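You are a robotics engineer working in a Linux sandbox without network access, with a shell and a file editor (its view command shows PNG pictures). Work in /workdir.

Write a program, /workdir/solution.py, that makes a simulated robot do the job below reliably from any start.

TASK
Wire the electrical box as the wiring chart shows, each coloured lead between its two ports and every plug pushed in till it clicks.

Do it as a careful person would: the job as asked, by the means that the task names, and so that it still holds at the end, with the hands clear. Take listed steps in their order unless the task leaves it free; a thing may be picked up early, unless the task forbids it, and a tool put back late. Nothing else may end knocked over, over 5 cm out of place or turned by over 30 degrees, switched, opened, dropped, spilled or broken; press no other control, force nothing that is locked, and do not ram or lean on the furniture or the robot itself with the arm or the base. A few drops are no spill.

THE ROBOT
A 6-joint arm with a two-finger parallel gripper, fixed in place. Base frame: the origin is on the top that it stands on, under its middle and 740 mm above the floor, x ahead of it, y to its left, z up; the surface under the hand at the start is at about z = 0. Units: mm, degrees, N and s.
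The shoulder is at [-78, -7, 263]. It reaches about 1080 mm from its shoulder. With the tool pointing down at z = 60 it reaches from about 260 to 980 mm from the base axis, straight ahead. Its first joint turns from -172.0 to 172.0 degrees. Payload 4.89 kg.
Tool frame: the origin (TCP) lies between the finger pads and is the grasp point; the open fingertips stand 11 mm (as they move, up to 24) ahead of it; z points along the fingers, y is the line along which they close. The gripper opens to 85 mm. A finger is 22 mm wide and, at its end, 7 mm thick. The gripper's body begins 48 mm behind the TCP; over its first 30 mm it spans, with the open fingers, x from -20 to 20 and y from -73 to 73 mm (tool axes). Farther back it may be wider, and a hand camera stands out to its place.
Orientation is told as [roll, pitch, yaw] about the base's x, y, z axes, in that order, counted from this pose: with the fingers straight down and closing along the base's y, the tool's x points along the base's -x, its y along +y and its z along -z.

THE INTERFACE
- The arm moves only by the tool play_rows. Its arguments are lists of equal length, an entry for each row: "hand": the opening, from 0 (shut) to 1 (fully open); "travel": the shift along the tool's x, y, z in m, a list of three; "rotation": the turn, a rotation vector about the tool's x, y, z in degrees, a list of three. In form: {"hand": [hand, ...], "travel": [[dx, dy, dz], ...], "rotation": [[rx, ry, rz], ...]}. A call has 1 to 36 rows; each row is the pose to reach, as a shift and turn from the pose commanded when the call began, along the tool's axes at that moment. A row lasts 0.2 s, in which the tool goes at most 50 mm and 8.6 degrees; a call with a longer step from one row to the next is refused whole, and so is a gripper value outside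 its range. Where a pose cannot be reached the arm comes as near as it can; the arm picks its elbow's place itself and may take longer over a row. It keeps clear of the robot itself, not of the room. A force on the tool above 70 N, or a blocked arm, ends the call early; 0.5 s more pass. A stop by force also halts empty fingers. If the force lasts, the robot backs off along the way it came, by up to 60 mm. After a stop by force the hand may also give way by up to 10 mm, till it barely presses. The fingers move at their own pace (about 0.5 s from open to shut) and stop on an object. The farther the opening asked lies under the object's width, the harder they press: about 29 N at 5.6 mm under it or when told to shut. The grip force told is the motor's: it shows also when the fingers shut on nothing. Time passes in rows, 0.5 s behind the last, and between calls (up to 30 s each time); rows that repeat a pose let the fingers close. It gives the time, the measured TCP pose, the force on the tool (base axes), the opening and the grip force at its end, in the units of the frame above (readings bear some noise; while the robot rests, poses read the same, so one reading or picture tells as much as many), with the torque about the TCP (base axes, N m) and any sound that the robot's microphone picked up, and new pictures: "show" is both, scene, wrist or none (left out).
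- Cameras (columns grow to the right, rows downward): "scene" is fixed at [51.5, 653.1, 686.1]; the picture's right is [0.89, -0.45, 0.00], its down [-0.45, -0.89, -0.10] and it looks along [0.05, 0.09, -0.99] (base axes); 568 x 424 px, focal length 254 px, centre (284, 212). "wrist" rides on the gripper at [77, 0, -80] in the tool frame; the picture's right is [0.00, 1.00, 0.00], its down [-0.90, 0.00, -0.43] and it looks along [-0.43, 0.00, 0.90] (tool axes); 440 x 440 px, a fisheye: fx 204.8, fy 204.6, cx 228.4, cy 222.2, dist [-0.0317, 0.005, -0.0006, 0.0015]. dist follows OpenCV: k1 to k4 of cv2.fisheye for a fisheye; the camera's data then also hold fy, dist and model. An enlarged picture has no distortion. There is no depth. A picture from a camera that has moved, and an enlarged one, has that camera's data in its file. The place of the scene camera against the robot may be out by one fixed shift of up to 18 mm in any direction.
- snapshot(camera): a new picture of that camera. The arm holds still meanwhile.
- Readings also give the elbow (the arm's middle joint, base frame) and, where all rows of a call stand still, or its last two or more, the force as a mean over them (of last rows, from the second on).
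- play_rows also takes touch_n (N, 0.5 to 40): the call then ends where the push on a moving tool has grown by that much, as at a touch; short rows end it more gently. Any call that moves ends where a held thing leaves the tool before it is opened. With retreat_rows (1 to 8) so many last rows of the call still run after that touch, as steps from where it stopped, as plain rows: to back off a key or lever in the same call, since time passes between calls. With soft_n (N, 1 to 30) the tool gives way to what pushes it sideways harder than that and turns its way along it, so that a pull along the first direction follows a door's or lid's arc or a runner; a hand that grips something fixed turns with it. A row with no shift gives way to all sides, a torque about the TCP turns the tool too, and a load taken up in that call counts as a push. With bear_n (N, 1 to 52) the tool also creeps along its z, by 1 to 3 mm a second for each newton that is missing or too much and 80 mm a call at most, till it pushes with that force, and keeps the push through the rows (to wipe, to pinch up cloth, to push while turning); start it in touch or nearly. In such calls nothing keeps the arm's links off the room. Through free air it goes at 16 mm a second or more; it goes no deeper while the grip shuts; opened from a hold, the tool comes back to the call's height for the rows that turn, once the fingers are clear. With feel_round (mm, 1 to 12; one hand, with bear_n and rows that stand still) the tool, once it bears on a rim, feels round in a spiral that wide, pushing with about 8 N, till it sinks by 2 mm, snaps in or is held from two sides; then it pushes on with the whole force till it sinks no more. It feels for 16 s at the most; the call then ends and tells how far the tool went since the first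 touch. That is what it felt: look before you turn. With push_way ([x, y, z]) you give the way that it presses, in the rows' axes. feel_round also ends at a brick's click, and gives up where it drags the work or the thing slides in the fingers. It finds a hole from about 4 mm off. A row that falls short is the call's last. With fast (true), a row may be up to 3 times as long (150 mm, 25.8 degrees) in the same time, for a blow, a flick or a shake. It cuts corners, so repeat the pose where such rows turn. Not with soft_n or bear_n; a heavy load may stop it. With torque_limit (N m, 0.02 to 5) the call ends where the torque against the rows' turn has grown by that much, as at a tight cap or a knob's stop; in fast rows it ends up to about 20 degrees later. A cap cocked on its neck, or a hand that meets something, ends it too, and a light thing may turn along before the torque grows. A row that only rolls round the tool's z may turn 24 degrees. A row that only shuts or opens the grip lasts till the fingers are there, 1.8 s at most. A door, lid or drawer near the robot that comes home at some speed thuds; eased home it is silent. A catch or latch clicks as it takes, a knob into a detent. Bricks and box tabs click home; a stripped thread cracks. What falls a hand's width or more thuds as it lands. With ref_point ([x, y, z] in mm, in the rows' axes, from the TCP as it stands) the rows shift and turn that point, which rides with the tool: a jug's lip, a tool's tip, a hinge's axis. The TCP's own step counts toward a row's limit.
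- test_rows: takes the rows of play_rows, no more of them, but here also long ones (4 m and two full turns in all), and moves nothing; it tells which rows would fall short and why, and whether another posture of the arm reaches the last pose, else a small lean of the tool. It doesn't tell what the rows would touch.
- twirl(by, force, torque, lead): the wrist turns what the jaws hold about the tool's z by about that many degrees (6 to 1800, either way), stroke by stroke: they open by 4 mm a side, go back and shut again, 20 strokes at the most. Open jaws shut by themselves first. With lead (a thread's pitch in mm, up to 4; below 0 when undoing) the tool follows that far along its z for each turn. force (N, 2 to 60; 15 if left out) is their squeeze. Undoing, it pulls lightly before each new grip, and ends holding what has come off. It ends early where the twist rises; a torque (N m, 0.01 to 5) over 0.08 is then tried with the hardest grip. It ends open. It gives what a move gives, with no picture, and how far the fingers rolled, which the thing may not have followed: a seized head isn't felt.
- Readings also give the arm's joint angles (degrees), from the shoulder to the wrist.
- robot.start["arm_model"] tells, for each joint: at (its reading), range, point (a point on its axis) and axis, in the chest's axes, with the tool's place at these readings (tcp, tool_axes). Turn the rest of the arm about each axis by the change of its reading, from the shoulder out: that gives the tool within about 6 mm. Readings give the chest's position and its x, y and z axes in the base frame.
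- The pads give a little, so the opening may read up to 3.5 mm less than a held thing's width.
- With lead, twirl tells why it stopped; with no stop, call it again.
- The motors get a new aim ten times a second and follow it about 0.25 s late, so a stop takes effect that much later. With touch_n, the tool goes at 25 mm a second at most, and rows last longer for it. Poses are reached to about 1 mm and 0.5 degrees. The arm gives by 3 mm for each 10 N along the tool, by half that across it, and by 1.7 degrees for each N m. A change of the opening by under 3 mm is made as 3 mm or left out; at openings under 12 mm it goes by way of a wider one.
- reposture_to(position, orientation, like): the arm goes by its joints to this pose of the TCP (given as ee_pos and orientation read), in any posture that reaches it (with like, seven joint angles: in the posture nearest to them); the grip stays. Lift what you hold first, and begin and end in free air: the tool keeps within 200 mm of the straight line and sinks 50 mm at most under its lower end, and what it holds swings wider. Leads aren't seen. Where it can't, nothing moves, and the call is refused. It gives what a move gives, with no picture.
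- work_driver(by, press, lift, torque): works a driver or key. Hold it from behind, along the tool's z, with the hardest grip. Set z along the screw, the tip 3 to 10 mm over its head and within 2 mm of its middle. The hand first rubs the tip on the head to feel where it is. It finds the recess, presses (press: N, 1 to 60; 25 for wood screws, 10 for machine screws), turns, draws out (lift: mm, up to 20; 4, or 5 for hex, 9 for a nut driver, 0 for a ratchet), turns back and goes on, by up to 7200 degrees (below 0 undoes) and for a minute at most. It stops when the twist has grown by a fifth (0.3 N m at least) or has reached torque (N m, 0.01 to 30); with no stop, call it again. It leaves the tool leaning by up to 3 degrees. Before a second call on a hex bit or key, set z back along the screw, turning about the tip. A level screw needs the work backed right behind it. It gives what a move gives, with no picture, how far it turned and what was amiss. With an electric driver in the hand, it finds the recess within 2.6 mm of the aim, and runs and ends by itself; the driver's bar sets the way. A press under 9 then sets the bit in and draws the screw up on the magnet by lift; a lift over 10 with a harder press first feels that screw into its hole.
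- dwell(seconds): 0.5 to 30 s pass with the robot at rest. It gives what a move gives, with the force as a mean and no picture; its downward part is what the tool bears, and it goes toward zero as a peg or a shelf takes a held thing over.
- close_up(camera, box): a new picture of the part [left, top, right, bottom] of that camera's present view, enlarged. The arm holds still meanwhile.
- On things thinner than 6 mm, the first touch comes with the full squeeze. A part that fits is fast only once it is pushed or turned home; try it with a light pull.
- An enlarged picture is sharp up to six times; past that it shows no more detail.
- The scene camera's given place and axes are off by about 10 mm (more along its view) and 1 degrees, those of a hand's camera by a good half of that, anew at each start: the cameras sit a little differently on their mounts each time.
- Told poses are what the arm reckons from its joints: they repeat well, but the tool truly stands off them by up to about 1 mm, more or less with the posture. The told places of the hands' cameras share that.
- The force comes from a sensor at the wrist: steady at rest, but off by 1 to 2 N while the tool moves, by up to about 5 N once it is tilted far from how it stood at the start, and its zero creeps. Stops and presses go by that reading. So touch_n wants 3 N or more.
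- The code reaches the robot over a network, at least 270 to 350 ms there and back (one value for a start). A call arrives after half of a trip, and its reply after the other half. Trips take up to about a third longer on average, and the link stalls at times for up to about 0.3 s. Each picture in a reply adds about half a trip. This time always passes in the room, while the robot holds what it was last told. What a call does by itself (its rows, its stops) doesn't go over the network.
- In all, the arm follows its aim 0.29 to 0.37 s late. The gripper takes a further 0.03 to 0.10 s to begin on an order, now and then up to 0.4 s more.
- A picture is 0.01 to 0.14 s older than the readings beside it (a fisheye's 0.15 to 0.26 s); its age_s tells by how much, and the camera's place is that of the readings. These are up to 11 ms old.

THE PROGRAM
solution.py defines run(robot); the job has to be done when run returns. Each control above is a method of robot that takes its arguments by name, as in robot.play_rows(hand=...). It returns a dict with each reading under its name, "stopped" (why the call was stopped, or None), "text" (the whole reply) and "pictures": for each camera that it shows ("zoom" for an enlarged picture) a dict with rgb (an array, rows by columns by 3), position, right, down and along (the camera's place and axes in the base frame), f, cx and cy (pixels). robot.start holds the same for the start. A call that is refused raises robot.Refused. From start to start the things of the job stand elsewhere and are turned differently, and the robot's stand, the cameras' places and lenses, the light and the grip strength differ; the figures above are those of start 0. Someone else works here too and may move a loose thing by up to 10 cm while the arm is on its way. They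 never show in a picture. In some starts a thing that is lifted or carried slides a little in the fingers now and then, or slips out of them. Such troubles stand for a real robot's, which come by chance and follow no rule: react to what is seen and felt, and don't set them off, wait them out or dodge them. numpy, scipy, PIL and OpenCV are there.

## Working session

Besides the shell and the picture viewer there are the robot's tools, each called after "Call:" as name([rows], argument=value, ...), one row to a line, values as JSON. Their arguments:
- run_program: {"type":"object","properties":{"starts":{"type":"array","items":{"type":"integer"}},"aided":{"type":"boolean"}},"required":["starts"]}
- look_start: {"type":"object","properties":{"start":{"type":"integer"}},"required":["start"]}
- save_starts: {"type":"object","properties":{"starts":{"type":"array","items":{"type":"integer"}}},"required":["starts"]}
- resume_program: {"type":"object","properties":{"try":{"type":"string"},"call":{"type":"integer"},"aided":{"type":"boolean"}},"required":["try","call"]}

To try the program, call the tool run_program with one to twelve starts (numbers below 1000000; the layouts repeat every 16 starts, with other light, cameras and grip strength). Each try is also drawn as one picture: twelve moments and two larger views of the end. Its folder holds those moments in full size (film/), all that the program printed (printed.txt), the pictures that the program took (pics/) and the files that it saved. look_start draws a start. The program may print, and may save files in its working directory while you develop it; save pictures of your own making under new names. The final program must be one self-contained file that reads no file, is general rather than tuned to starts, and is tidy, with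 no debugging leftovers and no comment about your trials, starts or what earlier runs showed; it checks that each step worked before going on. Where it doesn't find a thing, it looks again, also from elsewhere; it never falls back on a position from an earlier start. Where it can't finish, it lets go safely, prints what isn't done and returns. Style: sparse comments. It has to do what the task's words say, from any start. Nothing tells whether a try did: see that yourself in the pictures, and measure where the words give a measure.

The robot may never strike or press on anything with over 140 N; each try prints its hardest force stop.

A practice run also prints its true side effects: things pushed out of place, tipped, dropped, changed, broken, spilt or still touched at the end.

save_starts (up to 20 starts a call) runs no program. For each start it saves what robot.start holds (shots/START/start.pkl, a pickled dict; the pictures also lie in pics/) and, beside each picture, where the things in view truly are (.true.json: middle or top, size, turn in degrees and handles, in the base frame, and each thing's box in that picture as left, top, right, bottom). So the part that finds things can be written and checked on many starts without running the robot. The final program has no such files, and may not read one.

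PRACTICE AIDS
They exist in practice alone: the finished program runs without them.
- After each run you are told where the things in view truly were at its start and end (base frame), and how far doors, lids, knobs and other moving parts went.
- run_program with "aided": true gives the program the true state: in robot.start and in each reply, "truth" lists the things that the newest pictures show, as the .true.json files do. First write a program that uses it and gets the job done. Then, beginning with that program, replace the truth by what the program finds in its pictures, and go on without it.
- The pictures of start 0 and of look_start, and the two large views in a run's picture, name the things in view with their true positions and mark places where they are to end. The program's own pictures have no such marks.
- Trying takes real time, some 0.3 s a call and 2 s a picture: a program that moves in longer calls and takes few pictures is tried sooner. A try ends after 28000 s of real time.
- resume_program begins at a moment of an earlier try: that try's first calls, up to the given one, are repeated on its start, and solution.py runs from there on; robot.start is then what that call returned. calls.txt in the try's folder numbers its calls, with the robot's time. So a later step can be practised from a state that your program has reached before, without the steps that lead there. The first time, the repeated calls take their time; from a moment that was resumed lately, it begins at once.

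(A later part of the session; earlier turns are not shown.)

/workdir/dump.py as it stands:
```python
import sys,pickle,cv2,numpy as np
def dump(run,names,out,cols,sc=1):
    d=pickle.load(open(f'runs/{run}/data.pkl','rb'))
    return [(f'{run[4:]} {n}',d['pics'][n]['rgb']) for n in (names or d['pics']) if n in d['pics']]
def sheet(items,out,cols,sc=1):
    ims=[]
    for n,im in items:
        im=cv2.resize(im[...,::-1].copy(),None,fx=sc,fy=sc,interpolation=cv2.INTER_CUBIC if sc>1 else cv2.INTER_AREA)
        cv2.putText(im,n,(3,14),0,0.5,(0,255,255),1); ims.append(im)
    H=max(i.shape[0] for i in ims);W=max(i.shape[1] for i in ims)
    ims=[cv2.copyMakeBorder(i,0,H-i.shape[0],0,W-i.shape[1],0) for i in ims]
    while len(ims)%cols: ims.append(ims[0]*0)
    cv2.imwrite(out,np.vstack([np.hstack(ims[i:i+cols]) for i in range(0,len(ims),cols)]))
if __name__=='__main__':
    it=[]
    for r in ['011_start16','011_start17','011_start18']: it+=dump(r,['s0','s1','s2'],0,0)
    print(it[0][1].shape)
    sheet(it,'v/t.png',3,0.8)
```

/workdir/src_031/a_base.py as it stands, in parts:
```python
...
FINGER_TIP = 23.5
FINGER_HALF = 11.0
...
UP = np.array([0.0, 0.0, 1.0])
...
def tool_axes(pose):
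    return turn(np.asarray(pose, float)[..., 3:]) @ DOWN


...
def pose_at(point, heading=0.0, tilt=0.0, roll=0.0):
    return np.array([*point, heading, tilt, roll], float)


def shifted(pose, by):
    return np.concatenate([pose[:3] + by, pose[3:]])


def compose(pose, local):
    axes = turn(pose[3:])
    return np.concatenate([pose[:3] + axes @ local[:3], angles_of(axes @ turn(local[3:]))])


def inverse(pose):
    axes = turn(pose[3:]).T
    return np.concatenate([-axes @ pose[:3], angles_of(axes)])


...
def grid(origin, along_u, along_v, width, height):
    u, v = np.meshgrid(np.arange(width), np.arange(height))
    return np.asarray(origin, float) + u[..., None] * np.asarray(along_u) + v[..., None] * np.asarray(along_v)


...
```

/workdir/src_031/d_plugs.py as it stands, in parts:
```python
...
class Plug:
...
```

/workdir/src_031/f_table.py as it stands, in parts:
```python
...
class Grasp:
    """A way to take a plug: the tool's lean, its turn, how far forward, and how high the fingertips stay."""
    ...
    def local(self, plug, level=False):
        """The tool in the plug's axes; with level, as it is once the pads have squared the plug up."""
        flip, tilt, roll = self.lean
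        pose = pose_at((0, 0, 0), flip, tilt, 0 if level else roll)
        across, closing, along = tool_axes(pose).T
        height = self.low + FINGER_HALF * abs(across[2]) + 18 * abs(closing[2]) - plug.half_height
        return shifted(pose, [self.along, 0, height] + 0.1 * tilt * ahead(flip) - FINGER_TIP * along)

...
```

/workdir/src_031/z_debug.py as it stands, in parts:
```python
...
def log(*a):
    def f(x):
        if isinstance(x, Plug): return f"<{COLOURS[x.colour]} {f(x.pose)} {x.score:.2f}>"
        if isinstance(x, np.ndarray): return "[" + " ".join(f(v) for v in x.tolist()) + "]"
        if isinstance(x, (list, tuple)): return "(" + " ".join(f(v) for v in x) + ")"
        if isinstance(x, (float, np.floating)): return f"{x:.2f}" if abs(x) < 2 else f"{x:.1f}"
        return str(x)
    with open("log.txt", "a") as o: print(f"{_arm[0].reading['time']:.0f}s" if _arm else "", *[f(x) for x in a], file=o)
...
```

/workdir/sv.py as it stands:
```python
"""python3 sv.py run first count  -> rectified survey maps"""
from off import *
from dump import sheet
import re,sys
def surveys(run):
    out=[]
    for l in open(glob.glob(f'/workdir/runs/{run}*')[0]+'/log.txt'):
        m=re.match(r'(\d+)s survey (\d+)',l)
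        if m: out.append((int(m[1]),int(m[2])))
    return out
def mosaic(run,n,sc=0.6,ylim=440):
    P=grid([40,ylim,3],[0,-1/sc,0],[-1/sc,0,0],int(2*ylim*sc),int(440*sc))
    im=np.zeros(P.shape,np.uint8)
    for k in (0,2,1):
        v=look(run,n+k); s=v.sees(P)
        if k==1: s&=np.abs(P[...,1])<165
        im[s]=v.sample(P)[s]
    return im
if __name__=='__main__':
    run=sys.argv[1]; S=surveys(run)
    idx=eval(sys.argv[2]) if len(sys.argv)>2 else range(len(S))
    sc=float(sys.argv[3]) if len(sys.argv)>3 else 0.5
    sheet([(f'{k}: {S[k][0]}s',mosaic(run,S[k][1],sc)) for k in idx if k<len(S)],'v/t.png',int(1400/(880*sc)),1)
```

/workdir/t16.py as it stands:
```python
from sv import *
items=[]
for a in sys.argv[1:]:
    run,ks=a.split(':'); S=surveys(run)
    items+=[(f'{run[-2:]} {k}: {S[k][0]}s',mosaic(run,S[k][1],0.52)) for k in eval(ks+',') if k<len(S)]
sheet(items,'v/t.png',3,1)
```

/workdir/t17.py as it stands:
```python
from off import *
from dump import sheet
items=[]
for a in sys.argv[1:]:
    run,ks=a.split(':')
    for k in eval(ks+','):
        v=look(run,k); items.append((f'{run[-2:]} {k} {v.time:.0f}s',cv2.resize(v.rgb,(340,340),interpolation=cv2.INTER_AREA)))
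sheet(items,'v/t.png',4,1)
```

View /workdir/v/t.png

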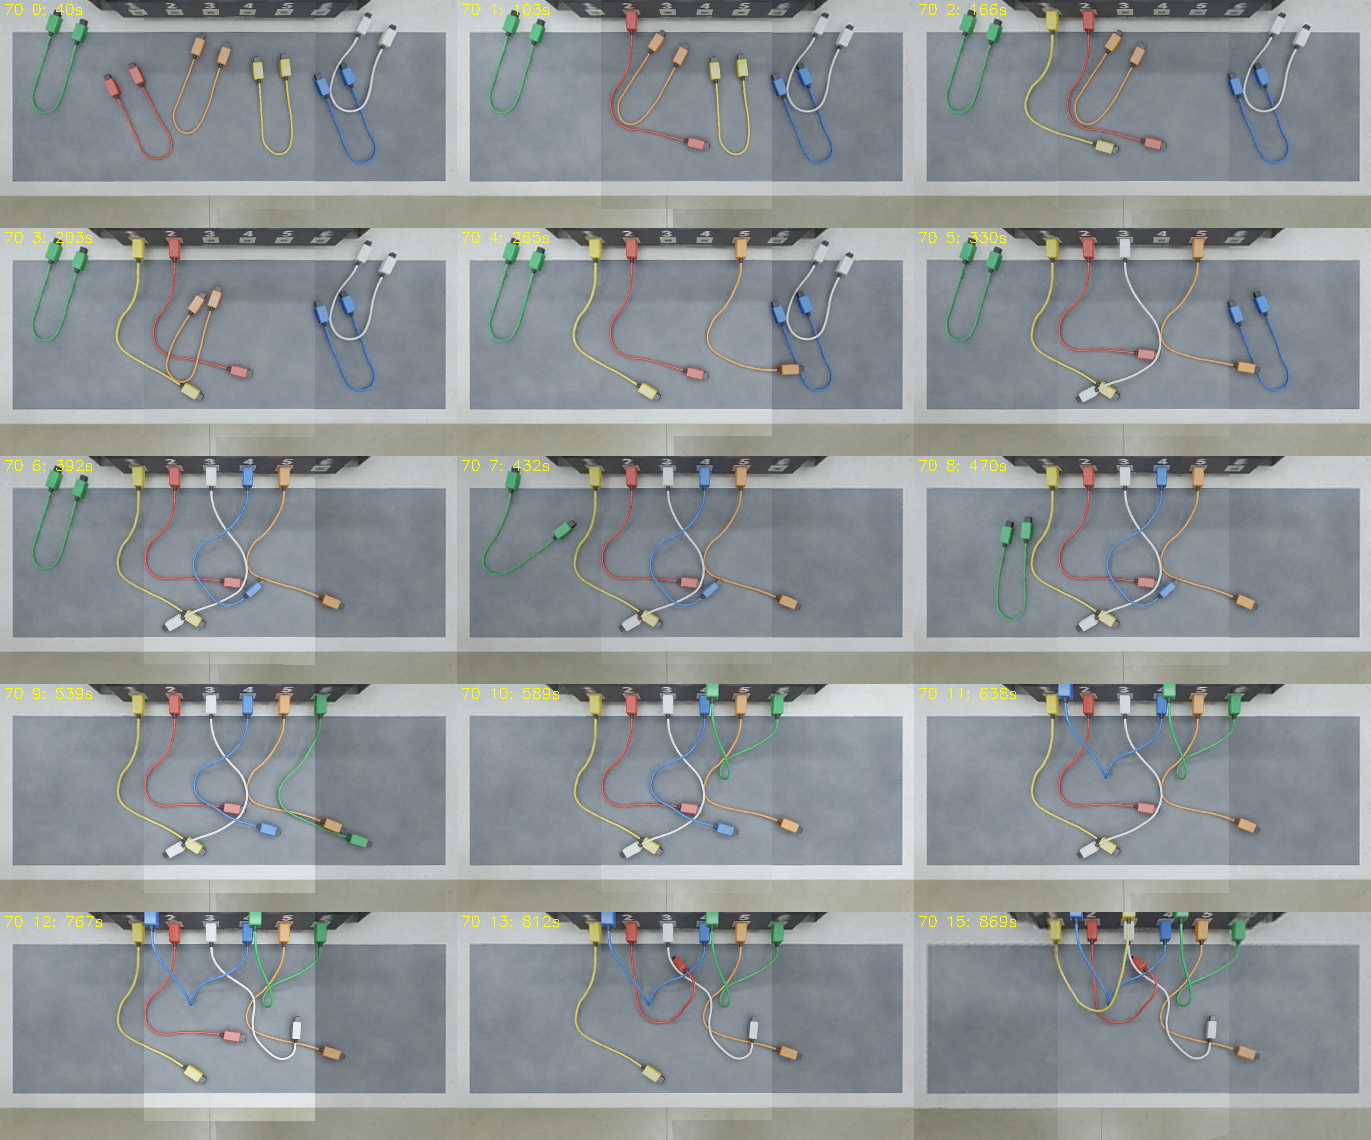

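```bash
cd /workdir && cat t26.py; python3 t26.py 031 | cut -c1-220 | head -150
```

```text
import glob,sys,re
for r in sorted(sum([glob.glob(f'runs/{a}*') for a in sys.argv[1:]],[])):
    cur=None
    for l in open(r+'/log.txt'):
        w=l.split()
        if w[1]=='grasp': cur=[r[5:8]+r[-2:],w[0],re.sub(r'\.\d+','',l.split('grasp ')[1].split('> ')[0][1:-5]),l.split('> ')[1].split(' [')[0]]; held=[];push=[]
        if cur is None: continue
        if w[1]=='width': cur.append('w'+w[2])
        if w[1]=='TOUCHED': cur.append('T')
        if w[1]=='held': held.append(w[2]+re.search(r'\[[^\]]*\]',l)[0])
        if w[1]=='push': push.append(w[2])
        if w[1]=='TROUBLE' and ('slid' in l or 'go in' in l): print(*cur,'SLID' if 'slid' in l else 'NOTIN',held[0],held[-1] if len(held)>1 else '',push[:3]); cur=None
03161 798s red [-47 105 7 3 1 0] 4.2 (0 41 0) -1.50 5.2 w18.4 NOTIN 127[0.56 -0.22 -1.61 0.74 -5.0 -0.21] 135[0.25 0.15 -0.07 -0.37 -1.45 -0.10] ['-25.2', '-24.3', '-24.6']
03161 922s blue [-165 101 14 7 -8 8] 0.92 (0 35 0) -1.50 5.2 w18.4 SLID 143[0.55 0.33 -0.52 1.19 0.23 1.00]  []
03161 1033s blue [-168 -12 11 -2 -13 0] 0.67 (0 29 0) -1.50 5.2 w18.0 SLID 159[2.0 0.13 -1.15 0.39 0.91 -0.30]  []
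03162 789s yellow [-193 63 7 -91 1 -0] 0.07 (0 35 0) -1.50 1.50 w18.2 SLID 125[1.01 -0.50 -8.7 -0.06 18.2 0.67] 126[-4.5 -0.22 -0.85 0.55 3.3 -0.15] ['-19.5']
03163 446s green [-148 330 7 63 1 -0] 1.43 (180 -41 0) -1.50 5.2 w17.9 SLID 63[-0.53 0.91 -2.4 0.19 -0.68 0.12] 65[-4.0 0.03 -0.30 0.60 -0.03 -0.11] ['-20.0']
03167 182s yellow [-113 -65 7 -2 1 -0] 0.07 (0 35 0) -1.50 1.50 w18.0 SLID 31[0.61 -0.14 -9.9 -0.87 9.2 0.03] 33[-3.2 0.11 -0.28 0.26 2.7 0.05] ['-18.9']
03168 295s green [-153 171 7 54 0 -0] 0.65 (0 35 0) -6 5.2 w17.9 SLID 46[1.54 -0.05 -4.8 1.07 -19.2 -0.69] 51[-5.4 0.14 -15.5 -0.82 -57.1 0.61] ['-21.6', '-13.5']
03168 1329s green [-223 -218 7 -120 0 -0] 0.17 (0 35 0) -1.50 1.50 w17.9 SLID 222[-10.5 0.14 5.5 -0.31 17.9 0.34]  []
03168 1567s green [-217 -100 7 -90 0 -0] 0.23 (0 29 0) -1.50 1.50 w17.9 NOTIN 266[-0.24 0.41 0.64 0.83 5.7 0.70] 274[-0.20 0.29 0.25 -0.02 0.13 0.19] ['-24.9', '-24.6', '-24.8']
03168 1688s green [-194 -68 7 -96 0 -0] 0.22 (0 41 0) -1.50 1.50 w17.9 NOTIN 282[-1.30 0.60 0.56 0.57 -1.31 -0.31] 288[-0.30 0.10 0.43 0.13 0.58 0.20] ['-24.9', '-24.3', '-25.1']
03170 660s white [-276 103 7 120 -11 0] 1.14 (180 -35 0) -1.50 1.50 w17.9 NOTIN 100[0.77 0.18 -0.17 -0.09 0.02 0.00] 106[-0.29 -0.14 -0.09 -0.06 0.01 0.03] ['-24.5', '-24.3', '-25.0']
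03170 779s red [-198 -4 7 -98 1 0] 0.07 (0 35 0) -1.50 1.50 w17.9 SLID 114[3.9 -0.95 -6.1 2.6 26.6 0.61]  []
```

```bash
cd /workdir && cat t19.py; cat src/x_feel.py; grep -l "feel" runs/*/calls.txt | head; sed -n 137,159p runs/031_start70/log.txt | cut -c1-200
```

```text
from sv import *
items=[]
for r in sorted(glob.glob(f'runs/{sys.argv[1]}*')):
    run=os.path.basename(r); S=surveys(run)
    t=[int(l.split('s')[0]) for l in open(r+'/log.txt') if ' gauge ' in l]
    if not t: continue
    k=next(k for k,s in enumerate(S) if s[0]>t[0])
    for kk in ((0,k) if len(sys.argv)>2 else (k,)): items.append((f'{run[-2:]} {kk}',mosaic(run,S[kk][1],0.4,430)[8:156]))
sheet(items,'v/t.png',4,1)

def resumed(robot, frame, mount):
    class R:
        def __getattr__(self, k): return getattr(robot, k)
    r = R(); r.start = dict(robot.start)
    r.start["pictures"] = robot.snapshot(camera="wrist")["pictures"]
    if "ee_pos" not in r.start: r.start.update({k: v for k, v in robot.dwell(seconds=0.5).items() if k != "pictures"})
    r.start["arm_model"] = {'range': [[-170.0, 170.0], [-95.0, 112.0], [0.0, 0.0], [2.0, 164.0], [-66.0, 273.0], [-170.0, 170.0], [-175.0, 175.0]], 'point': [[60.0, 0.0, 0.0], [-77.8, -6.7, 0.0], [-77.8, -6.7, 0.0], [46.7, 128.8, 404.9], [28.1, 512.8, 328.5], [-98.7, 506.7, 328.5], [-103.6, 606.7, 228.6]], 'axis': [[0.0, 0.0, 1.0], [-0.9988, -0.0485, 0.0], [0.0, 0.0, 0.0], [-0.9988, -0.0485, 0.0], [0.9988, 0.0485, 0.0], [0.0485, -0.9988, -0.001], [0.0001, 0.001, -1.0]], 'tcp': [-103.6, 606.8, 86.6]}
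    r.start["chest position"] = [0.0, 0.0, 263.1]
    arm = Arm(r); arm.frame = Frame(*frame); arm.mount = np.array(mount); arm.solids = list(FURNITURE)
    return arm

def run(robot):
    if robot.start["time"] < 700:
        arm = resumed(robot, [219.98781447208546, 599.9320449320126, 0.6565261477162995, -0.055442252829994265], [1.5478408775676333, 1.1141395026941896, 2.0621134397898517, 0.39576327379700543, -0.31234466175086334, 0.3775523948435428]); port, c = 8, 2
    else:
        arm = resumed(robot, [649.1008358308388, 168.85739584816403, 0.8215493153198774, 89.99956969836869], [0.013828375248985713, -4.289470470049853, 0.35666318403955805, -0.39432121252836344, -0.2141167705935184, -0.13459332936619706]); port, c = 6, 0
    arm.opening = 0
    hand = Hand(arm, 0j); hand.held = Plug(c, plug_at(port, LINED_UP)); hand.grip = compose(inverse(plug_at(port, LINED_UP)), arm.pose)
    hand.check_grip()
    near = plug_at(port, -34); hand.move([near], step=8, rest=2); arm.settle(compose(near, hand.grip))
    print(hand.push_home(port), hand.plug_pose, arm.force)
    print(arm.reading["text"])
    arm.press([1, 0, 0], 28, feel_round=4)
    print(arm.reading["text"], hand.plug_pose)
    hand.check_grip()
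    print(hand.plug_pose)
638s next <white [-276.3 102.4 7.0 119.8 0.00 0.00] 1.00> 10
651s examine 98 <white [-276.2 103.4 7.0 120.9 0.00 0.00] 0.93>
660s grasp <white [-276.1 103.3 7.9 120.3 -11.8 0.09] 0.64> 1.14 (180 -35 0) -1.50 1.50 [0.00 0.00 45.0]
660s nearer 99 <white [-275.8 102.4 9.6 120.0 -12.5 3.1] 0.43>
666s width 17.9 [-0.29 0.25 0.55 -0.08 -0.02 -0.18] [-1.32 -0.09 0.58]
666s carry [-238.3 81.5 100.0 119.9] [-120.0 -114.0 143.5 0.00] [-79.0 -114.0 123.5 0.00] [-44.0 -114.0 113.5 0.00]
675s held 100 [0.77 0.18 -0.17 -0.09 0.02 0.00] (0.34 0.34 0.34) 17.9
682s push -24.5 [-2.3 1.70 -0.90] 
685s held 101 [-0.10 -0.06 -0.07 0.03 -0.03 -0.10] (0.35 0.35 0.35) 17.9
693s push -24.3 [-1.10 1.40 -1.10] 
696s held 102 [0.07 -0.36 -0.06 -0.03 -0.06 -0.09] (0.34 0.34 0.34) 17.9
704s push -25.0 [-0.90 1.70 1.30] 
708s held 103 [-0.25 0.35 -0.09 0.10 -0.02 0.01] (0.35 0.35 0.35) 17.9
715s push -25.2 [-1.50 2.2 1.60] 
718s held 104 [0.10 -0.27 -0.11 0.04 -0.04 0.13] (0.35 0.35 0.35) 17.9
723s push -26.2 [-2.3 1.60 -1.60] 
726s held 105 [0.18 0.06 -0.06 -0.07 -0.03 0.01] (0.35 0.35 0.35) 17.9
732s push -26.1 [-2.4 1.50 -1.10] 
735s held 106 [-0.29 -0.14 -0.09 -0.06 0.01 0.03] (0.35 0.35 0.35) 17.9
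743s push -26.2 [-2.2 0.50 -1.60] 
744s TROUBLE the plug did not go in
767s survey 109 <red [-197.6 -4.7 7.0 -99.3 0.00 0.00] 0.96> <orange [-230.0 -193.9 7.0 -108.1 0.00 0.00] 0.97> <yellow [-268.4 68.6 7.0 -123.0 0.00 0.00] 0.96> <white [-186.6 -125.1 7.0 -4.8 0.00 0.0
767s costs ((red -0.42 0 ) (orange 10.1 1 ) (yellow 0.07 0 ) (white -0.38 0 ))
```

```bash
cd /workdir && python3 t17.py 031_start70:98,99,100,101,103,106,114,113
```

```text
(no output)
```

View /workdir/v/t.png

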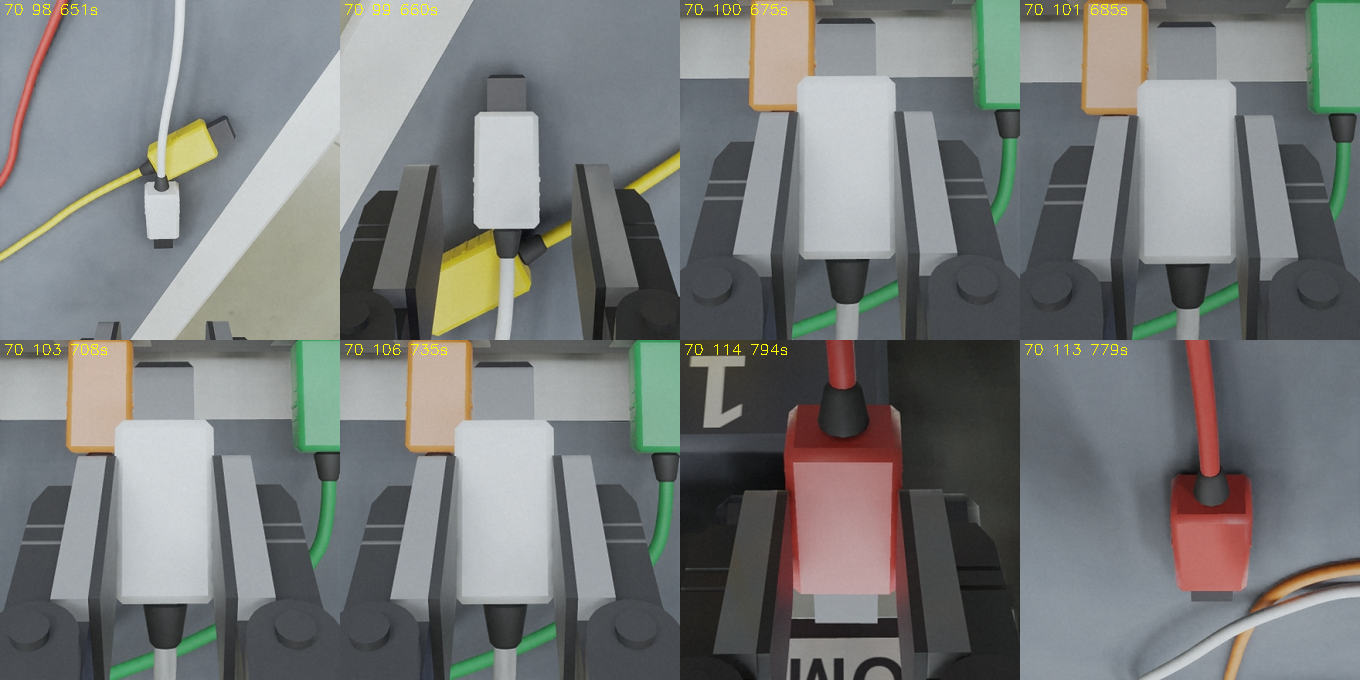

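```bash
cd /workdir && python3 t16.py 031_start61:7,8,9,10,11,12,13,14 031_start68:8,9,10,11,12,15,16,17,18,19 && grep "costs" runs/031_start61/log.txt | sed -n 8,14p;  grep "costs" runs/031_start68/log.txt | sed -n 9,13p
```

```text
452s costs ((red 10.1 1 ) (orange 15.2 1 ) (yellow 15.5 1 tug) (green 0.79 0 ) (blue 10.1 1 ) (white 13.6 1 ))
502s costs ((red 10.1 1 ) (orange 15.5 1 ) (yellow 4.4 0 ) (blue 0.07 0 ) (white 13.0 1 ))
552s costs ((red 10.1 1 ) (orange 5.2 0 ) (yellow 14.5 1 ) (white 13.4 1 ))
609s costs ((red 10.1 1 ) (yellow 3.8 0 ) (white 12.4 1 ))
652s costs ((red 20.4 2 ) (yellow 4.2 0 ) (white 2.5 0 ))
702s costs ((red 0.36 0 ) (yellow 4.1 0 ))
756s costs ((yellow 1.45 0 ))
610s costs ((red 20.2 2 ) (orange 20.1 2 ) (yellow 0.69 0 ) (green 1.55 0 ) (blue 20.4 2 ) (white 3.3 0 ))
659s costs ((red 8.7 1 ) (orange 10.1 1 ) (green 1.54 0 ) (blue 20.3 2 ) (white 3.3 0 ))
694s costs ((red 10.2 1 ) (orange 10.1 1 ) (green 5.9 0 tug) (blue 20.3 2 ) (white 3.3 0 ))
732s costs ((red 10.2 1 ) (orange 10.1 1 ) (green 5.9 0 tug) (blue 20.3 2 ) (white 0.48 0 ))
783s costs ((red 10.2 1 ) (orange 10.1 1 ) (green 5.9 0 tug) (blue 20.4 2 ))
```

View /workdir/v/t.png

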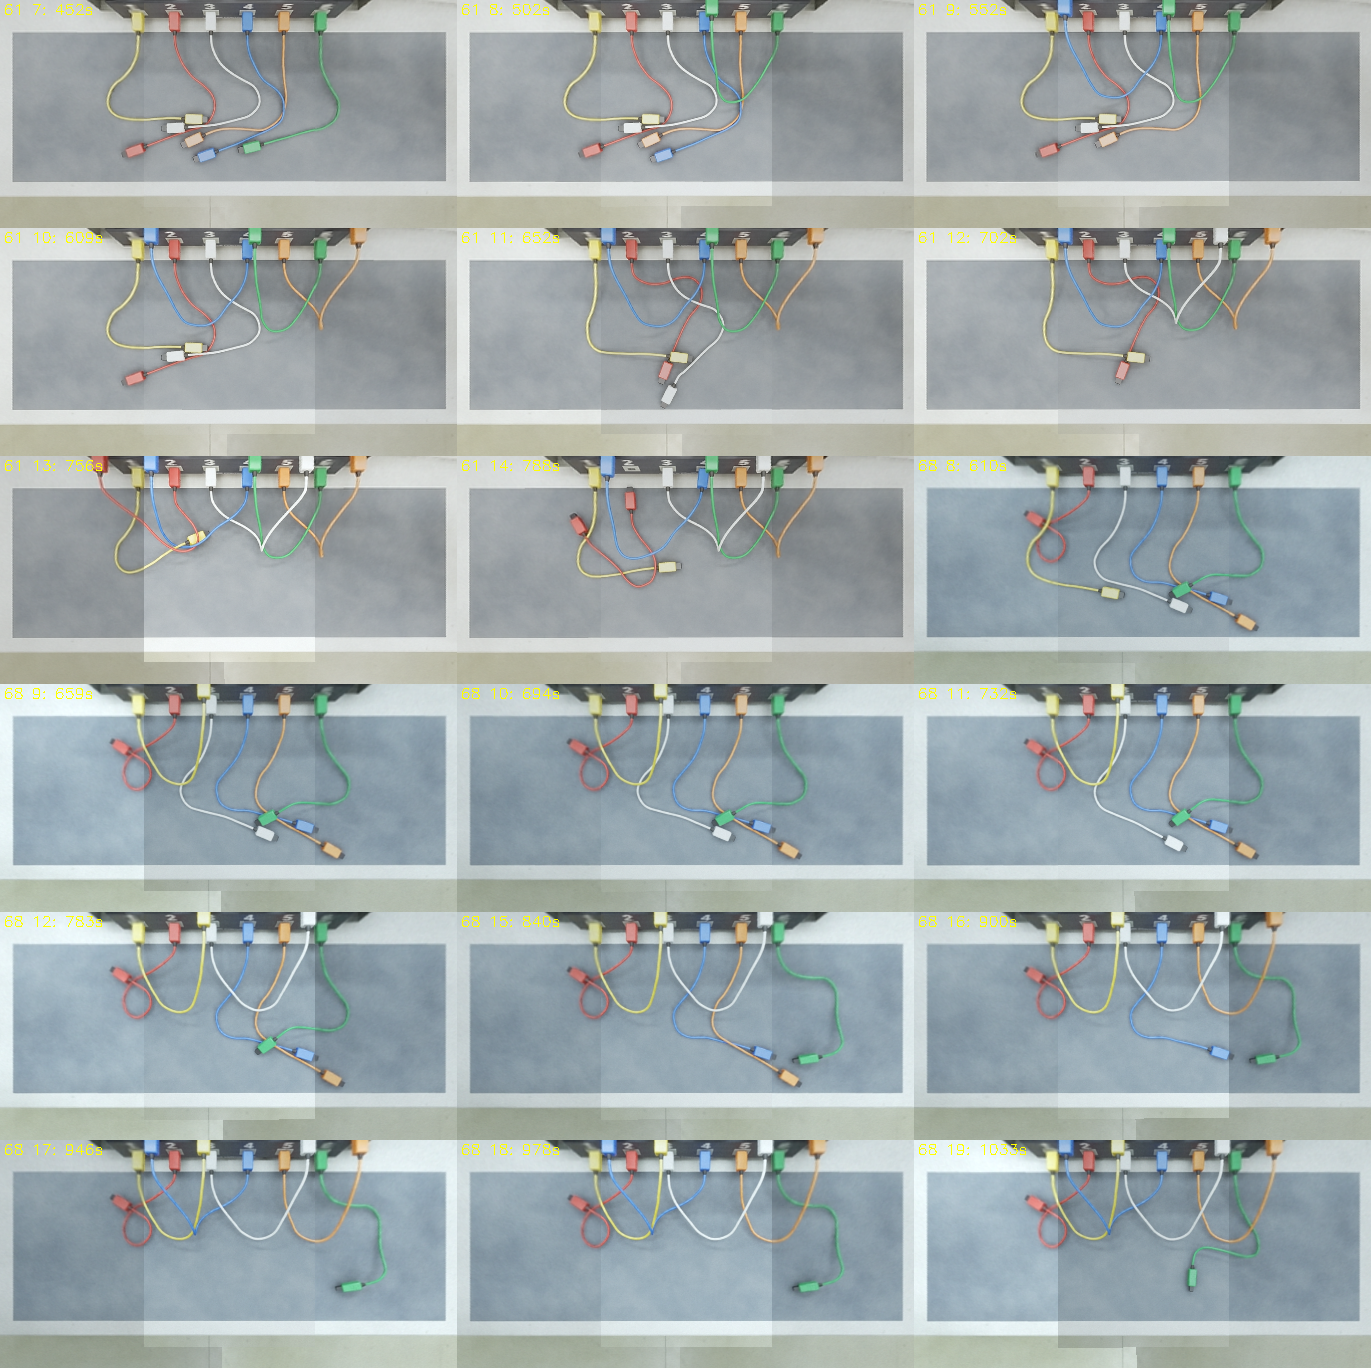

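```bash
cd /workdir && cat > t30.py <<'E'
from off import *
import re
SIDE=grid([-15.5,0,-6.5],[1,0,0],[0,0,1],32,14).reshape(-1,3)
def bite(grip):
    across,_,along=tool_axes(grip).T
    o=SIDE-grip[:3]; m=(np.abs(o@across)<FINGER_HALF)&(o@along<FINGER_TIP)
    return m.sum(), (SIDE[m].mean(0) if m.any() else np.zeros(3))
rows=[]
for r in sorted(sum([glob.glob(f'runs/{a}*') for a in sys.argv[1:]],[])):
    grip=None
    L=open(r+'/log.txt').read().splitlines()
    for i,l in enumerate(L):
        w=l.split()
        if w[1]=='grasp':
            m=re.search(r'> \S+ \((\S+) (\S+) (\S+)\) (\S+) (\S+)',l); f,t,ro,al,lo=map(float,m.groups())
            pp=np.array(re.search(r'\[([^\]]*)\]',l)[1].split(),float)
            grip=Grasp(t,ro,f,al,lo).local(Plug(0,pose_at((0,0,7))),True); n=0; prop=pp[4]
        if w[1]=='TOUCHED' and grip is not None: grip=shifted(grip,3*UP)
        if w[1]=='PROUD': grip=None
        if w[1]=='held' and grip is not None:
            d=np.array(re.search(r'\[([^\]]*)\]',l)[1].split(),float); grip=compose(inverse(d),grip)
        if w[1]=='push' and grip is not None:
            snap='snap' in l or ('press' in L[i+1] and 'snap' in L[i+1])
            a,c=bite(grip)
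            rows.append((r[5:8]+r[-2:],w[0],n,f,a,c[0],c[2],grip[4],float(w[2]),snap,prop)); n+=1
import collections
for flip in (0,180):
  print('flip',flip)
  for lo,hi in ((0,60),(60,100),(100,130),(130,160),(160,190),(190,230),(230,400)):
    R=[r for r in rows if r[2]==0 and r[3]==flip and lo<=r[4]<hi]
    print(lo,hi,len(R),'snap',sum(r[9] for r in R),'rim',sum(r[8]<-22.5 for r in R),'in-noclick',sum(r[8]>-22.5 and not r[9] for r in R))
for r in rows:
    if r[2]==0 and (r[4]<100 or not r[9]): print(*[f'{v:.1f}' if isinstance(v,float) else v for v in r])
E
python3 t30.py 027 028 029 030 031
```

```text
flip 0
0 60 10 snap 4 rim 1 in-noclick 5
60 100 106 snap 93 rim 2 in-noclick 11
100 130 15 snap 14 rim 0 in-noclick 1
130 160 156 snap 150 rim 5 in-noclick 0
160 190 145 snap 137 rim 7 in-noclick 1
190 230 2 snap 1 rim 0 in-noclick 1
230 400 0 snap 0 rim 0 in-noclick 0
flip 180
0 60 1 snap 0 rim 0 in-noclick 1
60 100 5 snap 0 rim 4 in-noclick 1
100 130 0 snap 0 rim 0 in-noclick 0
130 160 13 snap 8 rim 4 in-noclick 1
160 190 11 snap 10 rim 1 in-noclick 0
190 230 0 snap 0 rim 0 in-noclick 0
230 400 0 snap 0 rim 0 in-noclick 0
02816 146s 0 0.0 72 -4.4 4.2 35.0 -19.6 True 0.8
02816 712s 0 0.0 71 -5.3 4.3 35.4 -19.6 True 0.6
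02820 151s 0 0.0 75 -5.4 4.2 35.0 -18.8 True 0.2
02820 342s 0 0.0 57 -6.1 4.5 36.4 -23.7 False 0.3
02820 435s 0 0.0 149 -5.0 3.1 34.3 -24.1 False 0.3
02820 557s 0 0.0 68 -6.1 4.5 26.3 -19.1 True 1.0
02820 666s 0 0.0 79 -5.0 4.1 35.6 -20.1 True -10.9
02820 716s 0 0.0 67 -5.8 4.3 35.6 -19.0 True 1.1
02820 772s 0 0.0 73 -10.4 3.8 42.2 -19.1 True -0.6
02822 278s 0 0.0 69 -5.1 4.3 35.0 -18.5 True 0.7
02825 280s 0 0.0 69 -4.2 4.3 35.0 -19.5 True 0.9
02825 459s 0 0.0 88 -4.7 4.0 34.9 -18.8 True 0.9
02825 510s 0 0.0 82 -4.5 4.0 35.0 -18.6 True 0.7
02948 279s 0 0.0 75 -5.2 4.2 34.6 -19.3 True 0.8
02949 336s 0 0.0 87 -5.0 4.0 34.4 -19.1 True 1.0
02949 464s 0 0.0 74 -5.5 4.2 35.1 -18.7 True 0.4
02949 512s 0 0.0 80 -5.5 4.1 35.2 -19.0 True 0.2
02949 561s 0 0.0 85 -5.7 4.0 34.6 -19.1 True 0.4
02950 324s 0 0.0 79 -6.1 4.1 34.8 -18.2 True 1.0
02950 475s 0 0.0 85 -5.9 4.0 35.1 -19.1 True 0.8
02950 621s 0 0.0 82 -5.1 4.1 34.6 -19.4 True 0.9
02950 678s 0 0.0 83 -5.6 4.0 38.8 -19.7 True 6.0
02950 730s 0 0.0 88 -6.4 3.9 37.1 -18.2 True -1.1
02950 783s 0 0.0 69 -5.6 4.3 35.2 -19.9 True 0.5
02951 702s 0 0.0 89 -5.0 3.9 35.8 -18.8 True -3.9
02951 1028s 0 180.0 94 -5.9 3.9 -33.7 -25.5 False 0.1
02952 149s 0 0.0 77 -5.3 4.2 35.0 -18.7 True 0.2
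02953 579s 0 0.0 176 -4.5 2.7 34.8 -25.6 False 0.7
02953 638s 0 0.0 69 -10.1 4.2 35.6 -18.7 True 0.3
02953 691s 0 0.0 78 -5.4 4.3 29.5 -19.4 True 0.7
02954 210s 0 0.0 77 -5.0 4.3 31.6 -18.9 True 0.6
02954 311s 0 0.0 81 -5.8 4.1 34.9 -21.3 True 0.6
02954 535s 0 180.0 69 -10.6 4.0 -35.1 -25.0 False 0.9
02954 692s 0 0.0 53 -5.2 4.7 29.3 -18.5 True 1.3
02955 220s 0 0.0 87 -5.3 3.9 34.3 -18.4 True 0.7
02956 756s 0 0.0 78 -4.2 4.3 28.9 -19.3 True 1.0
02956 967s 0 0.0 78 -4.2 4.1 37.6 -19.1 True 6.1
02957 86s 0 0.0 69 -5.6 4.3 35.0 -19.1 True 1.3
02957 408s 0 0.0 161 -4.5 2.9 35.0 -23.4 False 0.7
02957 520s 0 0.0 158 -4.3 2.9 35.3 -24.4 False 0.1
02957 672s 0 0.0 71 -4.9 4.3 35.8 -19.2 True 0.5
02958 273s 0 0.0 86 -4.7 4.0 34.6 -18.8 True 0.9
02958 395s 0 0.0 87 -5.3 3.9 34.8 -18.7 True 1.0
02958 588s 0 0.0 88 -3.3 4.0 32.4 -19.9 True 0.9
02958 633s 0 0.0 166 -3.9 2.8 34.6 -23.8 False 0.7
02958 807s 0 0.0 86 -5.7 4.0 35.4 -19.0 True 0.7
02959 422s 0 0.0 71 -5.4 4.3 35.0 -18.3 True 1.0
02959 533s 0 0.0 88 -5.2 3.9 35.4 -19.2 True 1.0
02959 672s 0 0.0 71 -5.3 4.3 35.7 -19.2 True 0.8
03048 402s 0 0.0 80 -5.7 4.2 28.3 -18.5 True 0.2
03048 608s 0 0.0 78 -3.2 4.1 35.3 -18.8 True 0.7
03048 658s 0 0.0 86 -4.6 4.1 29.1 -18.4 True 0.8
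03048 797s 0 0.0 78 -4.6 4.1 35.8 -18.4 True 0.0
03049 514s 0 0.0 80 -5.2 4.1 36.0 -18.8 True 0.5
03049 572s 0 0.0 208 -6.9 1.6 38.1 -17.2 False 1.9
03049 778s 0 0.0 91 -4.6 3.9 35.4 -19.3 True 1.0
03049 827s 0 0.0 73 -6.1 4.3 34.6 -18.8 False 1.7
03049 960s 0 180.0 78 -5.7 4.1 -35.0 -26.1 False -1.7
03049 1140s 0 180.0 91 -5.1 4.0 -29.0 -19.5 False 0.2
03049 1268s 0 0.0 168 -4.4 2.9 28.6 -18.3 False 1.5
03054 305s 0 0.0 2 -15.5 6.0 25.0 -18.1 False 0.5
03054 587s 0 0.0 94 -5.5 3.8 37.0 -18.5 True 4.9
03054 832s 0 180.0 147 -4.7 3.1 -34.8 -20.2 False -3.6
03060 508s 0 0.0 76 -6.2 4.2 34.8 -18.8 True 0.8
03060 713s 0 0.0 75 -6.3 4.1 35.8 -18.7 True 0.8
03061 604s 0 0.0 75 -9.4 4.0 40.3 -18.1 True 1.5
03061 674s 0 0.0 47 -6.1 4.9 27.8 -18.0 False 0.7
03061 981s 0 0.0 72 -4.6 4.4 28.7 -18.7 True 1.9
03062 128s 0 0.0 120 -3.4 3.9 22.8 -18.5 False 1.6
03062 489s 0 0.0 82 -5.2 4.1 32.2 -18.6 True 1.0
03062 1086s 0 0.0 85 -4.0 4.0 35.6 -19.0 True 0.6
03062 1230s 0 0.0 146 -3.3 3.1 35.5 -24.4 False -11.1
03063 86s 0 0.0 86 -6.6 4.1 29.0 -18.0 True 1.4
03063 267s 0 0.0 69 -5.8 4.3 33.2 -18.9 False 1.8
03063 434s 0 180.0 144 -3.3 3.0 -40.9 -26.8 False 0.9
03063 833s 0 0.0 81 -4.7 4.1 36.4 -18.6 False 8.0
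03063 1407s 0 0.0 69 -5.6 4.3 34.5 -19.5 False 1.1
03064 333s 0 0.0 87 -5.2 4.1 28.8 -18.7 True 0.5
03064 697s 0 0.0 83 -4.7 4.1 35.1 -19.5 True 0.7
03065 150s 0 0.0 66 -5.1 4.4 34.6 -19.5 False 2.0
03065 237s 0 0.0 72 -4.0 4.2 34.4 -18.9 False -5.0
03065 391s 0 180.0 155 -4.4 2.9 -41.0 -26.9 False 2.1
03065 688s 0 0.0 90 -5.0 3.9 34.8 -19.5 True 1.2
03065 737s 0 0.0 78 -5.1 4.1 34.7 -18.6 False 1.2
03065 929s 0 0.0 67 -9.8 4.3 34.6 -19.6 False 1.4
03065 1006s 0 0.0 85 -5.8 4.0 35.0 -19.0 True 1.2
03066 151s 0 0.0 79 -4.6 4.1 41.3 -19.5 True 0.2
03066 211s 0 0.0 75 -9.7 4.0 40.8 -19.1 True 1.4
03066 325s 0 0.0 56 -5.0 4.5 42.1 -19.5 True -0.6
03066 451s 0 0.0 66 -10.6 4.0 41.9 -18.6 True 9.0
03066 548s 0 0.0 70 -7.1 4.3 35.6 -18.2 True 1.2
03066 880s 0 0.0 83 -5.3 4.0 35.9 -21.8 True 0.8
03066 1239s 0 180.0 139 -3.2 3.2 -35.2 -27.0 False 4.5
03066 1366s 0 180.0 71 -5.0 4.2 -41.2 -24.4 False 1.1
03149 186s 0 0.0 72 -5.3 4.2 37.8 -18.8 True 2.6
03149 679s 0 0.0 71 -5.6 4.3 34.8 -19.4 True 1.3
03149 818s 0 0.0 72 -4.9 4.2 34.9 -19.3 True 1.3
03149 866s 0 0.0 76 -4.3 4.2 35.3 -20.1 True 1.3
03161 488s 0 0.0 83 -5.8 4.1 34.0 -17.7 True 1.5
03161 583s 0 0.0 85 -3.6 4.2 27.7 -23.8 False 1.2
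03161 688s 0 0.0 81 -3.5 4.3 27.8 -18.5 True 1.9
03161 835s 0 0.0 65 -6.6 4.3 46.3 -25.2 False 1.2
03161 1122s 0 0.0 74 -6.1 4.1 41.1 -19.4 True -15.9
03162 659s 0 0.0 97 -4.0 3.9 35.1 -19.2 True 0.9
03162 715s 0 0.0 94 0.1 4.4 20.3 -20.6 True 1.9
03162 813s 0 0.0 4 -5.0 6.5 16.8 -19.5 False 1.6
03162 867s 0 0.0 166 -2.8 2.8 40.6 -24.7 False 1.8
03162 948s 0 0.0 88 -4.8 3.9 35.4 -19.3 True 1.3
03163 194s 0 0.0 65 -9.7 4.2 39.1 -19.0 False 0.5
03163 347s 0 0.0 71 -4.9 4.3 35.0 -18.6 True 1.5
03163 486s 0 180.0 42 -4.7 4.8 -41.7 -20.0 False 1.0
03163 805s 0 0.0 71 -8.9 4.3 35.6 -19.7 True 1.2
03163 861s 0 0.0 75 -10.0 3.8 45.8 -18.0 True -3.7
03163 908s 0 0.0 76 -5.4 4.2 35.3 -19.1 False -8.6
03164 678s 0 0.0 75 -5.5 4.2 34.7 -18.1 True 0.6
03164 813s 0 0.0 70 -5.7 4.3 35.8 -19.7 True 0.6
03166 148s 0 0.0 64 -6.1 4.4 34.8 -18.9 True 0.7
03166 220s 0 180.0 130 -8.8 2.5 -52.1 -24.2 False 0.7
03166 627s 0 0.0 77 -5.3 4.2 34.4 -18.9 True 0.6
03166 779s 0 0.0 90 -5.8 3.9 35.3 -18.9 True 0.7
03166 828s 0 0.0 71 -4.7 4.2 35.0 -19.3 True 0.8
03167 223s 0 0.0 1 -6.5 6.5 25.5 -18.9 False 1.3
03167 1144s 0 0.0 55 -5.0 4.6 34.9 -18.9 True 1.6
03168 84s 0 0.0 68 -4.9 4.3 34.9 -19.1 True 0.5
03168 208s 0 0.0 85 -5.0 4.0 35.1 -19.3 True 1.0
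03168 270s 0 0.0 86 -5.3 4.0 34.9 -18.7 True 0.1
03168 336s 0 0.0 39 -12.9 4.0 53.7 -21.6 False 0.6
03168 524s 0 0.0 147 -3.9 3.3 27.5 -22.5 False 0.5
03168 646s 0 0.0 63 -4.2 4.4 34.1 -19.1 True 1.0
03168 875s 0 0.0 170 -2.9 2.8 34.8 -23.5 False 0.5
03168 1591s 0 0.0 187 -2.0 2.7 23.2 -24.9 False 0.5
03168 1708s 0 0.0 175 -3.4 2.6 42.3 -24.9 False 0.7
03169 446s 0 0.0 65 -5.4 4.3 34.8 -19.0 True 1.3
03169 501s 0 0.0 154 -4.4 2.9 35.5 -24.4 False 1.1
03169 566s 0 0.0 93 -5.3 3.9 35.3 -18.6 True 0.6
03169 900s 0 0.0 84 -4.7 4.2 28.5 -19.6 True 0.6
03170 251s 0 0.0 82 -5.2 4.0 41.4 -18.9 True 1.3
03170 682s 0 180.0 161 -4.8 2.9 -35.0 -24.5 False -11.8
03170 1566s 0 0.0 150 -3.3 3.2 28.7 -26.3 False 1.1
03171 547s 0 0.0 80 -6.3 4.0 36.1 -18.9 True 0.2
03171 644s 0 0.0 88 -6.2 3.9 36.0 -18.8 True 2.1
03172 519s 0 0.0 72 -9.4 4.2 34.0 -18.9 True 0.4
03172 689s 0 0.0 84 -5.5 4.2 28.8 -21.9 False 6.6
03172 779s 0 0.0 53 -11.2 4.4 34.9 -19.3 True 1.1
```

```bash
cd /workdir && cat > t31.py <<'E'
from off import *
import re
rows=[]
for r in sorted(sum([glob.glob(f'runs/{a}*') for a in sys.argv[1:]],[])):
    cur=None
    L=open(r+'/log.txt').read().splitlines()
    for i,l in enumerate(L):
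        w=l.split()
        if w[1]=='grasp':
            m=re.search(r'> \S+ \((\S+) (\S+) (\S+)\) (\S+) (\S+)',l); f,t,ro,al,lo=map(float,m.groups())
            pp=np.array(re.search(r'\[([^\]]*)\]',l)[1].split(),float)
            cur=dict(run=r[5:8]+r[-2:],t=w[0],f=f,tilt=t,lo=lo,pp=pp,held=[],push=[],c=w[2][1:],looks=[]); rows.append(cur)
        if w[1]=='PROUD': cur=None
        if cur is None: continue
        if w[1]=='width': cur['dz']=np.array(re.search(r'\[([^\]]*)\]',l)[1].split(),float)
        if w[1]=='held': cur['held'].append(np.array(re.search(r'\[([^\]]*)\]',l)[1].split(),float)); cur['looks'].append(int(w[2]))
        if w[1]=='push': cur['push'].append((float(w[2]),'snap' in l or ('press' in L[i+1] and 'snap' in L[i+1])))
        if w[1]=='SEATED': cur['port']=int(w[2])
if __name__=='__main__':
  for f in (0,180):
    for lo in (1.5,5.2):
      for up in (0,1):
        H=np.array([r['held'][0] for r in rows if r['held'] and r['f']==f and r['lo']==lo and abs(r['pp'][4])<4 and (r.get('port',0)>5)==up])
        if len(H): print(f,lo,up,len(H),np.median(H,0),np.percentile(H,84,0)-np.percentile(H,16,0))
  for r in rows:
    if r['f']==180 and r['push']: print(r['run'],r['t'],r['c'],r['tilt'],r['lo'],r.get('port'),r['pp'][3:5],r['looks'][0],r['held'][0],r['dz'][:3],[p[0] for p in r['push']])
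E
python3 t31.py 028 029 030 031
```

```text
0 1.5 0 181 [ 0.74 -0.12 -0.39  0.15  0.21 -0.03] [1.3  1.09 0.95 0.79 1.55 0.45]
0 1.5 1 129 [ 0.12 -0.03 -0.3   0.3   0.03 -0.09] [1.83 0.86 0.92 1.05 1.26 0.6 ]
0 5.2 0 45 [ 0.51  0.18 -0.25  0.03  0.16 -0.12] [1.09 1.01 1.05 0.81 0.98 0.42]
0 5.2 1 60 [ 0.38  0.04 -0.28  0.12 -0.15 -0.08] [1.46 0.98 1.07 1.66 1.24 0.58]
180 1.5 0 10 [-0.26  0.22 -0.14 -0.27  0.02 -0.4 ] [0.89 0.74 0.18 0.42 0.09 0.39]
180 1.5 1 13 [-0.2   0.27 -0.13 -0.19 -0.01 -0.08] [1.83 1.06 0.77 1.87 0.14 0.98]
180 5.2 0 4 [ 0.63 -0.26 -0.28 -0.15 -0.05 -0.77] [3.68 1.19 1.31 0.34 0.37 1.09]
180 5.2 1 1 [-0.09 -1.02 -0.42  0.43 -0.17 -0.19] [0. 0. 0. 0. 0. 0.]
02822 917s 41 -35.0 1.5 9 [87.2   1.25] 142 [-0.88  0.27 -0.16  0.6  -0.01 -0.2 ] [ 0.01 -0.03  0.58] [-19.9]
02822 1029s 60 -35.0 1.5 8 [151.4    0.34] 161 [-0.54  0.29 -0.06  0.58 -0.01  0.04] [0.19 0.32 0.08] [-20.0]
02825 543s 9 -35.0 1.5 6 [-94.1    0.83] 80 [-0.21  0.59  0.03 -0.94 -0.   -0.86] [-0.58 -0.2   0.47] [-19.8]
02949 56s 5 -41.0 1.5 1 [37.2  2.3] 16 [-0.39  0.25 -0.13 -0.37 -0.03 -0.37] [-0.38  0.18  0.31] [-19.6]
02949 366s 3 -41.0 1.5 5 [14.6   1.78] 54 [-0.06  0.15  0.   -0.35  0.02 -0.43] [-0.05 -0.65 -0.59] [-19.8]
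02951 1002s 53 -35.0 1.5 7 [-119.4     0.14] 154 [ 1.46 -0.8  -3.1  -1.06  1.3  -0.38] [0.54 0.67 0.1 ] [-25.5, -27.5, -27.7, -27.8, -22.2]
02952 775s 25 -35.0 1.5 8 [148.    -0.11] 126 [ 0.94  0.29 -0.02  0.26 -0.08 -0.  ] [ 0.26  0.88 -0.56] [-19.6]
02954 513s 9 -35.0 5.2 None [72.    0.95] 80 [ 6.3  -0.57 -0.34 -0.13 -0.06 -1.68] [-0.45  0.   -0.04] [-25.0, -24.6, -26.6, -26.3, -25.4, -24.9, -26.3]
02957 758s 19 -35.0 1.5 9 [-146.4     0.45] 120 [-0.98  0.15 -0.08 -1.03 -0.07 -0.66] [-0.13  0.53  0.42] [-19.5]
02958 891s 54 -35.0 1.5 9 [-146.8    -0.07] 155 [-0.2   0.31 -0.16 -0.63 -0.06 -0.71] [ 0.34 -0.21  0.05] [-19.7]
03049 234s red -41.0 1.5 1 [37.2   1.71] 39 [-0.55  0.26 -0.15 -0.04 -0.02 -0.45] [0.32 0.   0.2 ] [-19.6]
03049 369s green -41.0 1.5 5 [14.4   0.88] 55 [ 0.23  0.19 -0.16  0.    0.05 -0.22] [-0.48 -0.02  0.4 ] [-20.0]
03049 941s yellow -35.0 5.2 None [80.4  -1.71] 131 [ 0.76 -0.8  -0.22 -0.43  0.01 -0.93] [-0.   -0.58  0.04] [-26.1, -23.6, -25.4, -24.8, -24.7, -23.7, -13.5]
03049 1117s yellow -29.0 5.2 None [66.3   0.25] 154 [ 0.5   0.06  0.01 -0.16 -0.04 -0.61] [0.07 0.26 0.16] [-19.5, -20.6, -26.2, -26.0, -25.8, -21.6, -26.0]
03054 809s white -35.0 1.5 10 [127.8  -3.6] 128 [ 0.6  -0.44 -0.74  0.91  0.25  0.45] [-0.12  0.05 -0.54] [-20.2, -20.6, -26.5, -20.8]
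03060 634s orange -35.0 1.5 11 [-110.1    -0.01] 95 [-0.26 -0.26 -0.09 -0.19 -0.06  0.23] [ 0.38  0.23 -0.46] [-19.5]
03063 396s green -41.0 1.5 None [54.5  0.9] 56 [-1.29  0.95 -0.56 -0.18  0.11 -0.97] [0.09 0.67 0.08] [-26.8, -27.0, -26.8, -26.5, -26.8, -27.1, -25.2]
03065 358s red -41.0 1.5 1 [32.1  2.1] 50 [-0.12 -0.21 -0.08 -0.44  0.02 -0.58] [0.27 0.08 0.39] [-26.9, -26.9, -22.4]
03065 510s green -41.0 1.5 5 [14.4  1.3] 68 [ 0.42 -0.37 -0.2  -0.44  0.08 -0.2 ] [-0.07 -0.69  0.19] [-20.4]
03066 1215s white -35.0 1.5 None [-141.3    4.5] 202 [-1.06 -1.3  -1.04 -0.82 -0.17 -0.66] [-0.14  0.29  0.67] [-27.0, -26.4, -25.2, -26.6, -26.6, -27.0, -24.5]
03066 1344s white -41.0 5.2 10 [-113.8     1.13] 217 [-0.09 -1.02 -0.42  0.43 -0.17 -0.19] [-0.03  0.33 -0.22] [-24.4, -26.3, -24.8, -26.2, -20.0]
03149 83s red -41.0 1.5 1 [37.2   1.59] 21 [-0.42  0.41  0.04 -0.53 -0.01 -0.62] [-0.49  0.02 -0.17] [-20.8]
03149 401s green -41.0 1.5 5 [14.8   1.78] 60 [-0.56  0.46 -0.12 -0.05  0.02 -0.33] [0.47 0.1  0.13] [-20.2]
03163 446s green -41.0 5.2 None [63.3   1.01] 63 [-0.53  0.91 -2.4   0.19 -0.68  0.12] [ 0.3  -0.66 -0.16] [-20.0]
03163 972s orange -29.0 1.5 11 [114.1    1.25] 142 [-1.01  0.8  -1.28  1.13  0.05 -0.26] [-0.15 -0.21  0.23] [-20.1]
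03166 184s yellow -52.0 1.5 0 [-0.4   0.65] 32 [ 0.82 -1.03 -0.23  0.43 -0.08 -0.07] [-0.54  0.4  -0.4 ] [-24.2, -24.1, -22.9, -26.9, -19.5]
03168 1514s red -29.0 1.5 6 [130.7   -0.56] 258 [ 1.01 -0.62 -0.49  2.    0.03 -0.08] [ 0.76 -0.25 -0.68] [-20.1]
03170 660s white -35.0 1.5 None [120.3 -11.8] 100 [ 0.77  0.18 -0.17 -0.09  0.02  0.  ] [-0.29  0.25  0.55] [-24.5, -24.3, -25.0, -25.2, -26.2, -26.1, -26.2]
03171 735s yellow -35.0 1.5 8 [-119.1     1.84] 112 [ 0.01 -0.36  0.07 -0.45 -0.05  0.36] [ 0.09  0.28 -0.6 ] [-19.7]
03172 608s white -35.0 1.5 10 [-110.9     1.39] 88 [ 0.16  0.9  -0.13 -0.21 -0.13  0.31] [-0.03 -0.22  0.08] [-19.9]
```

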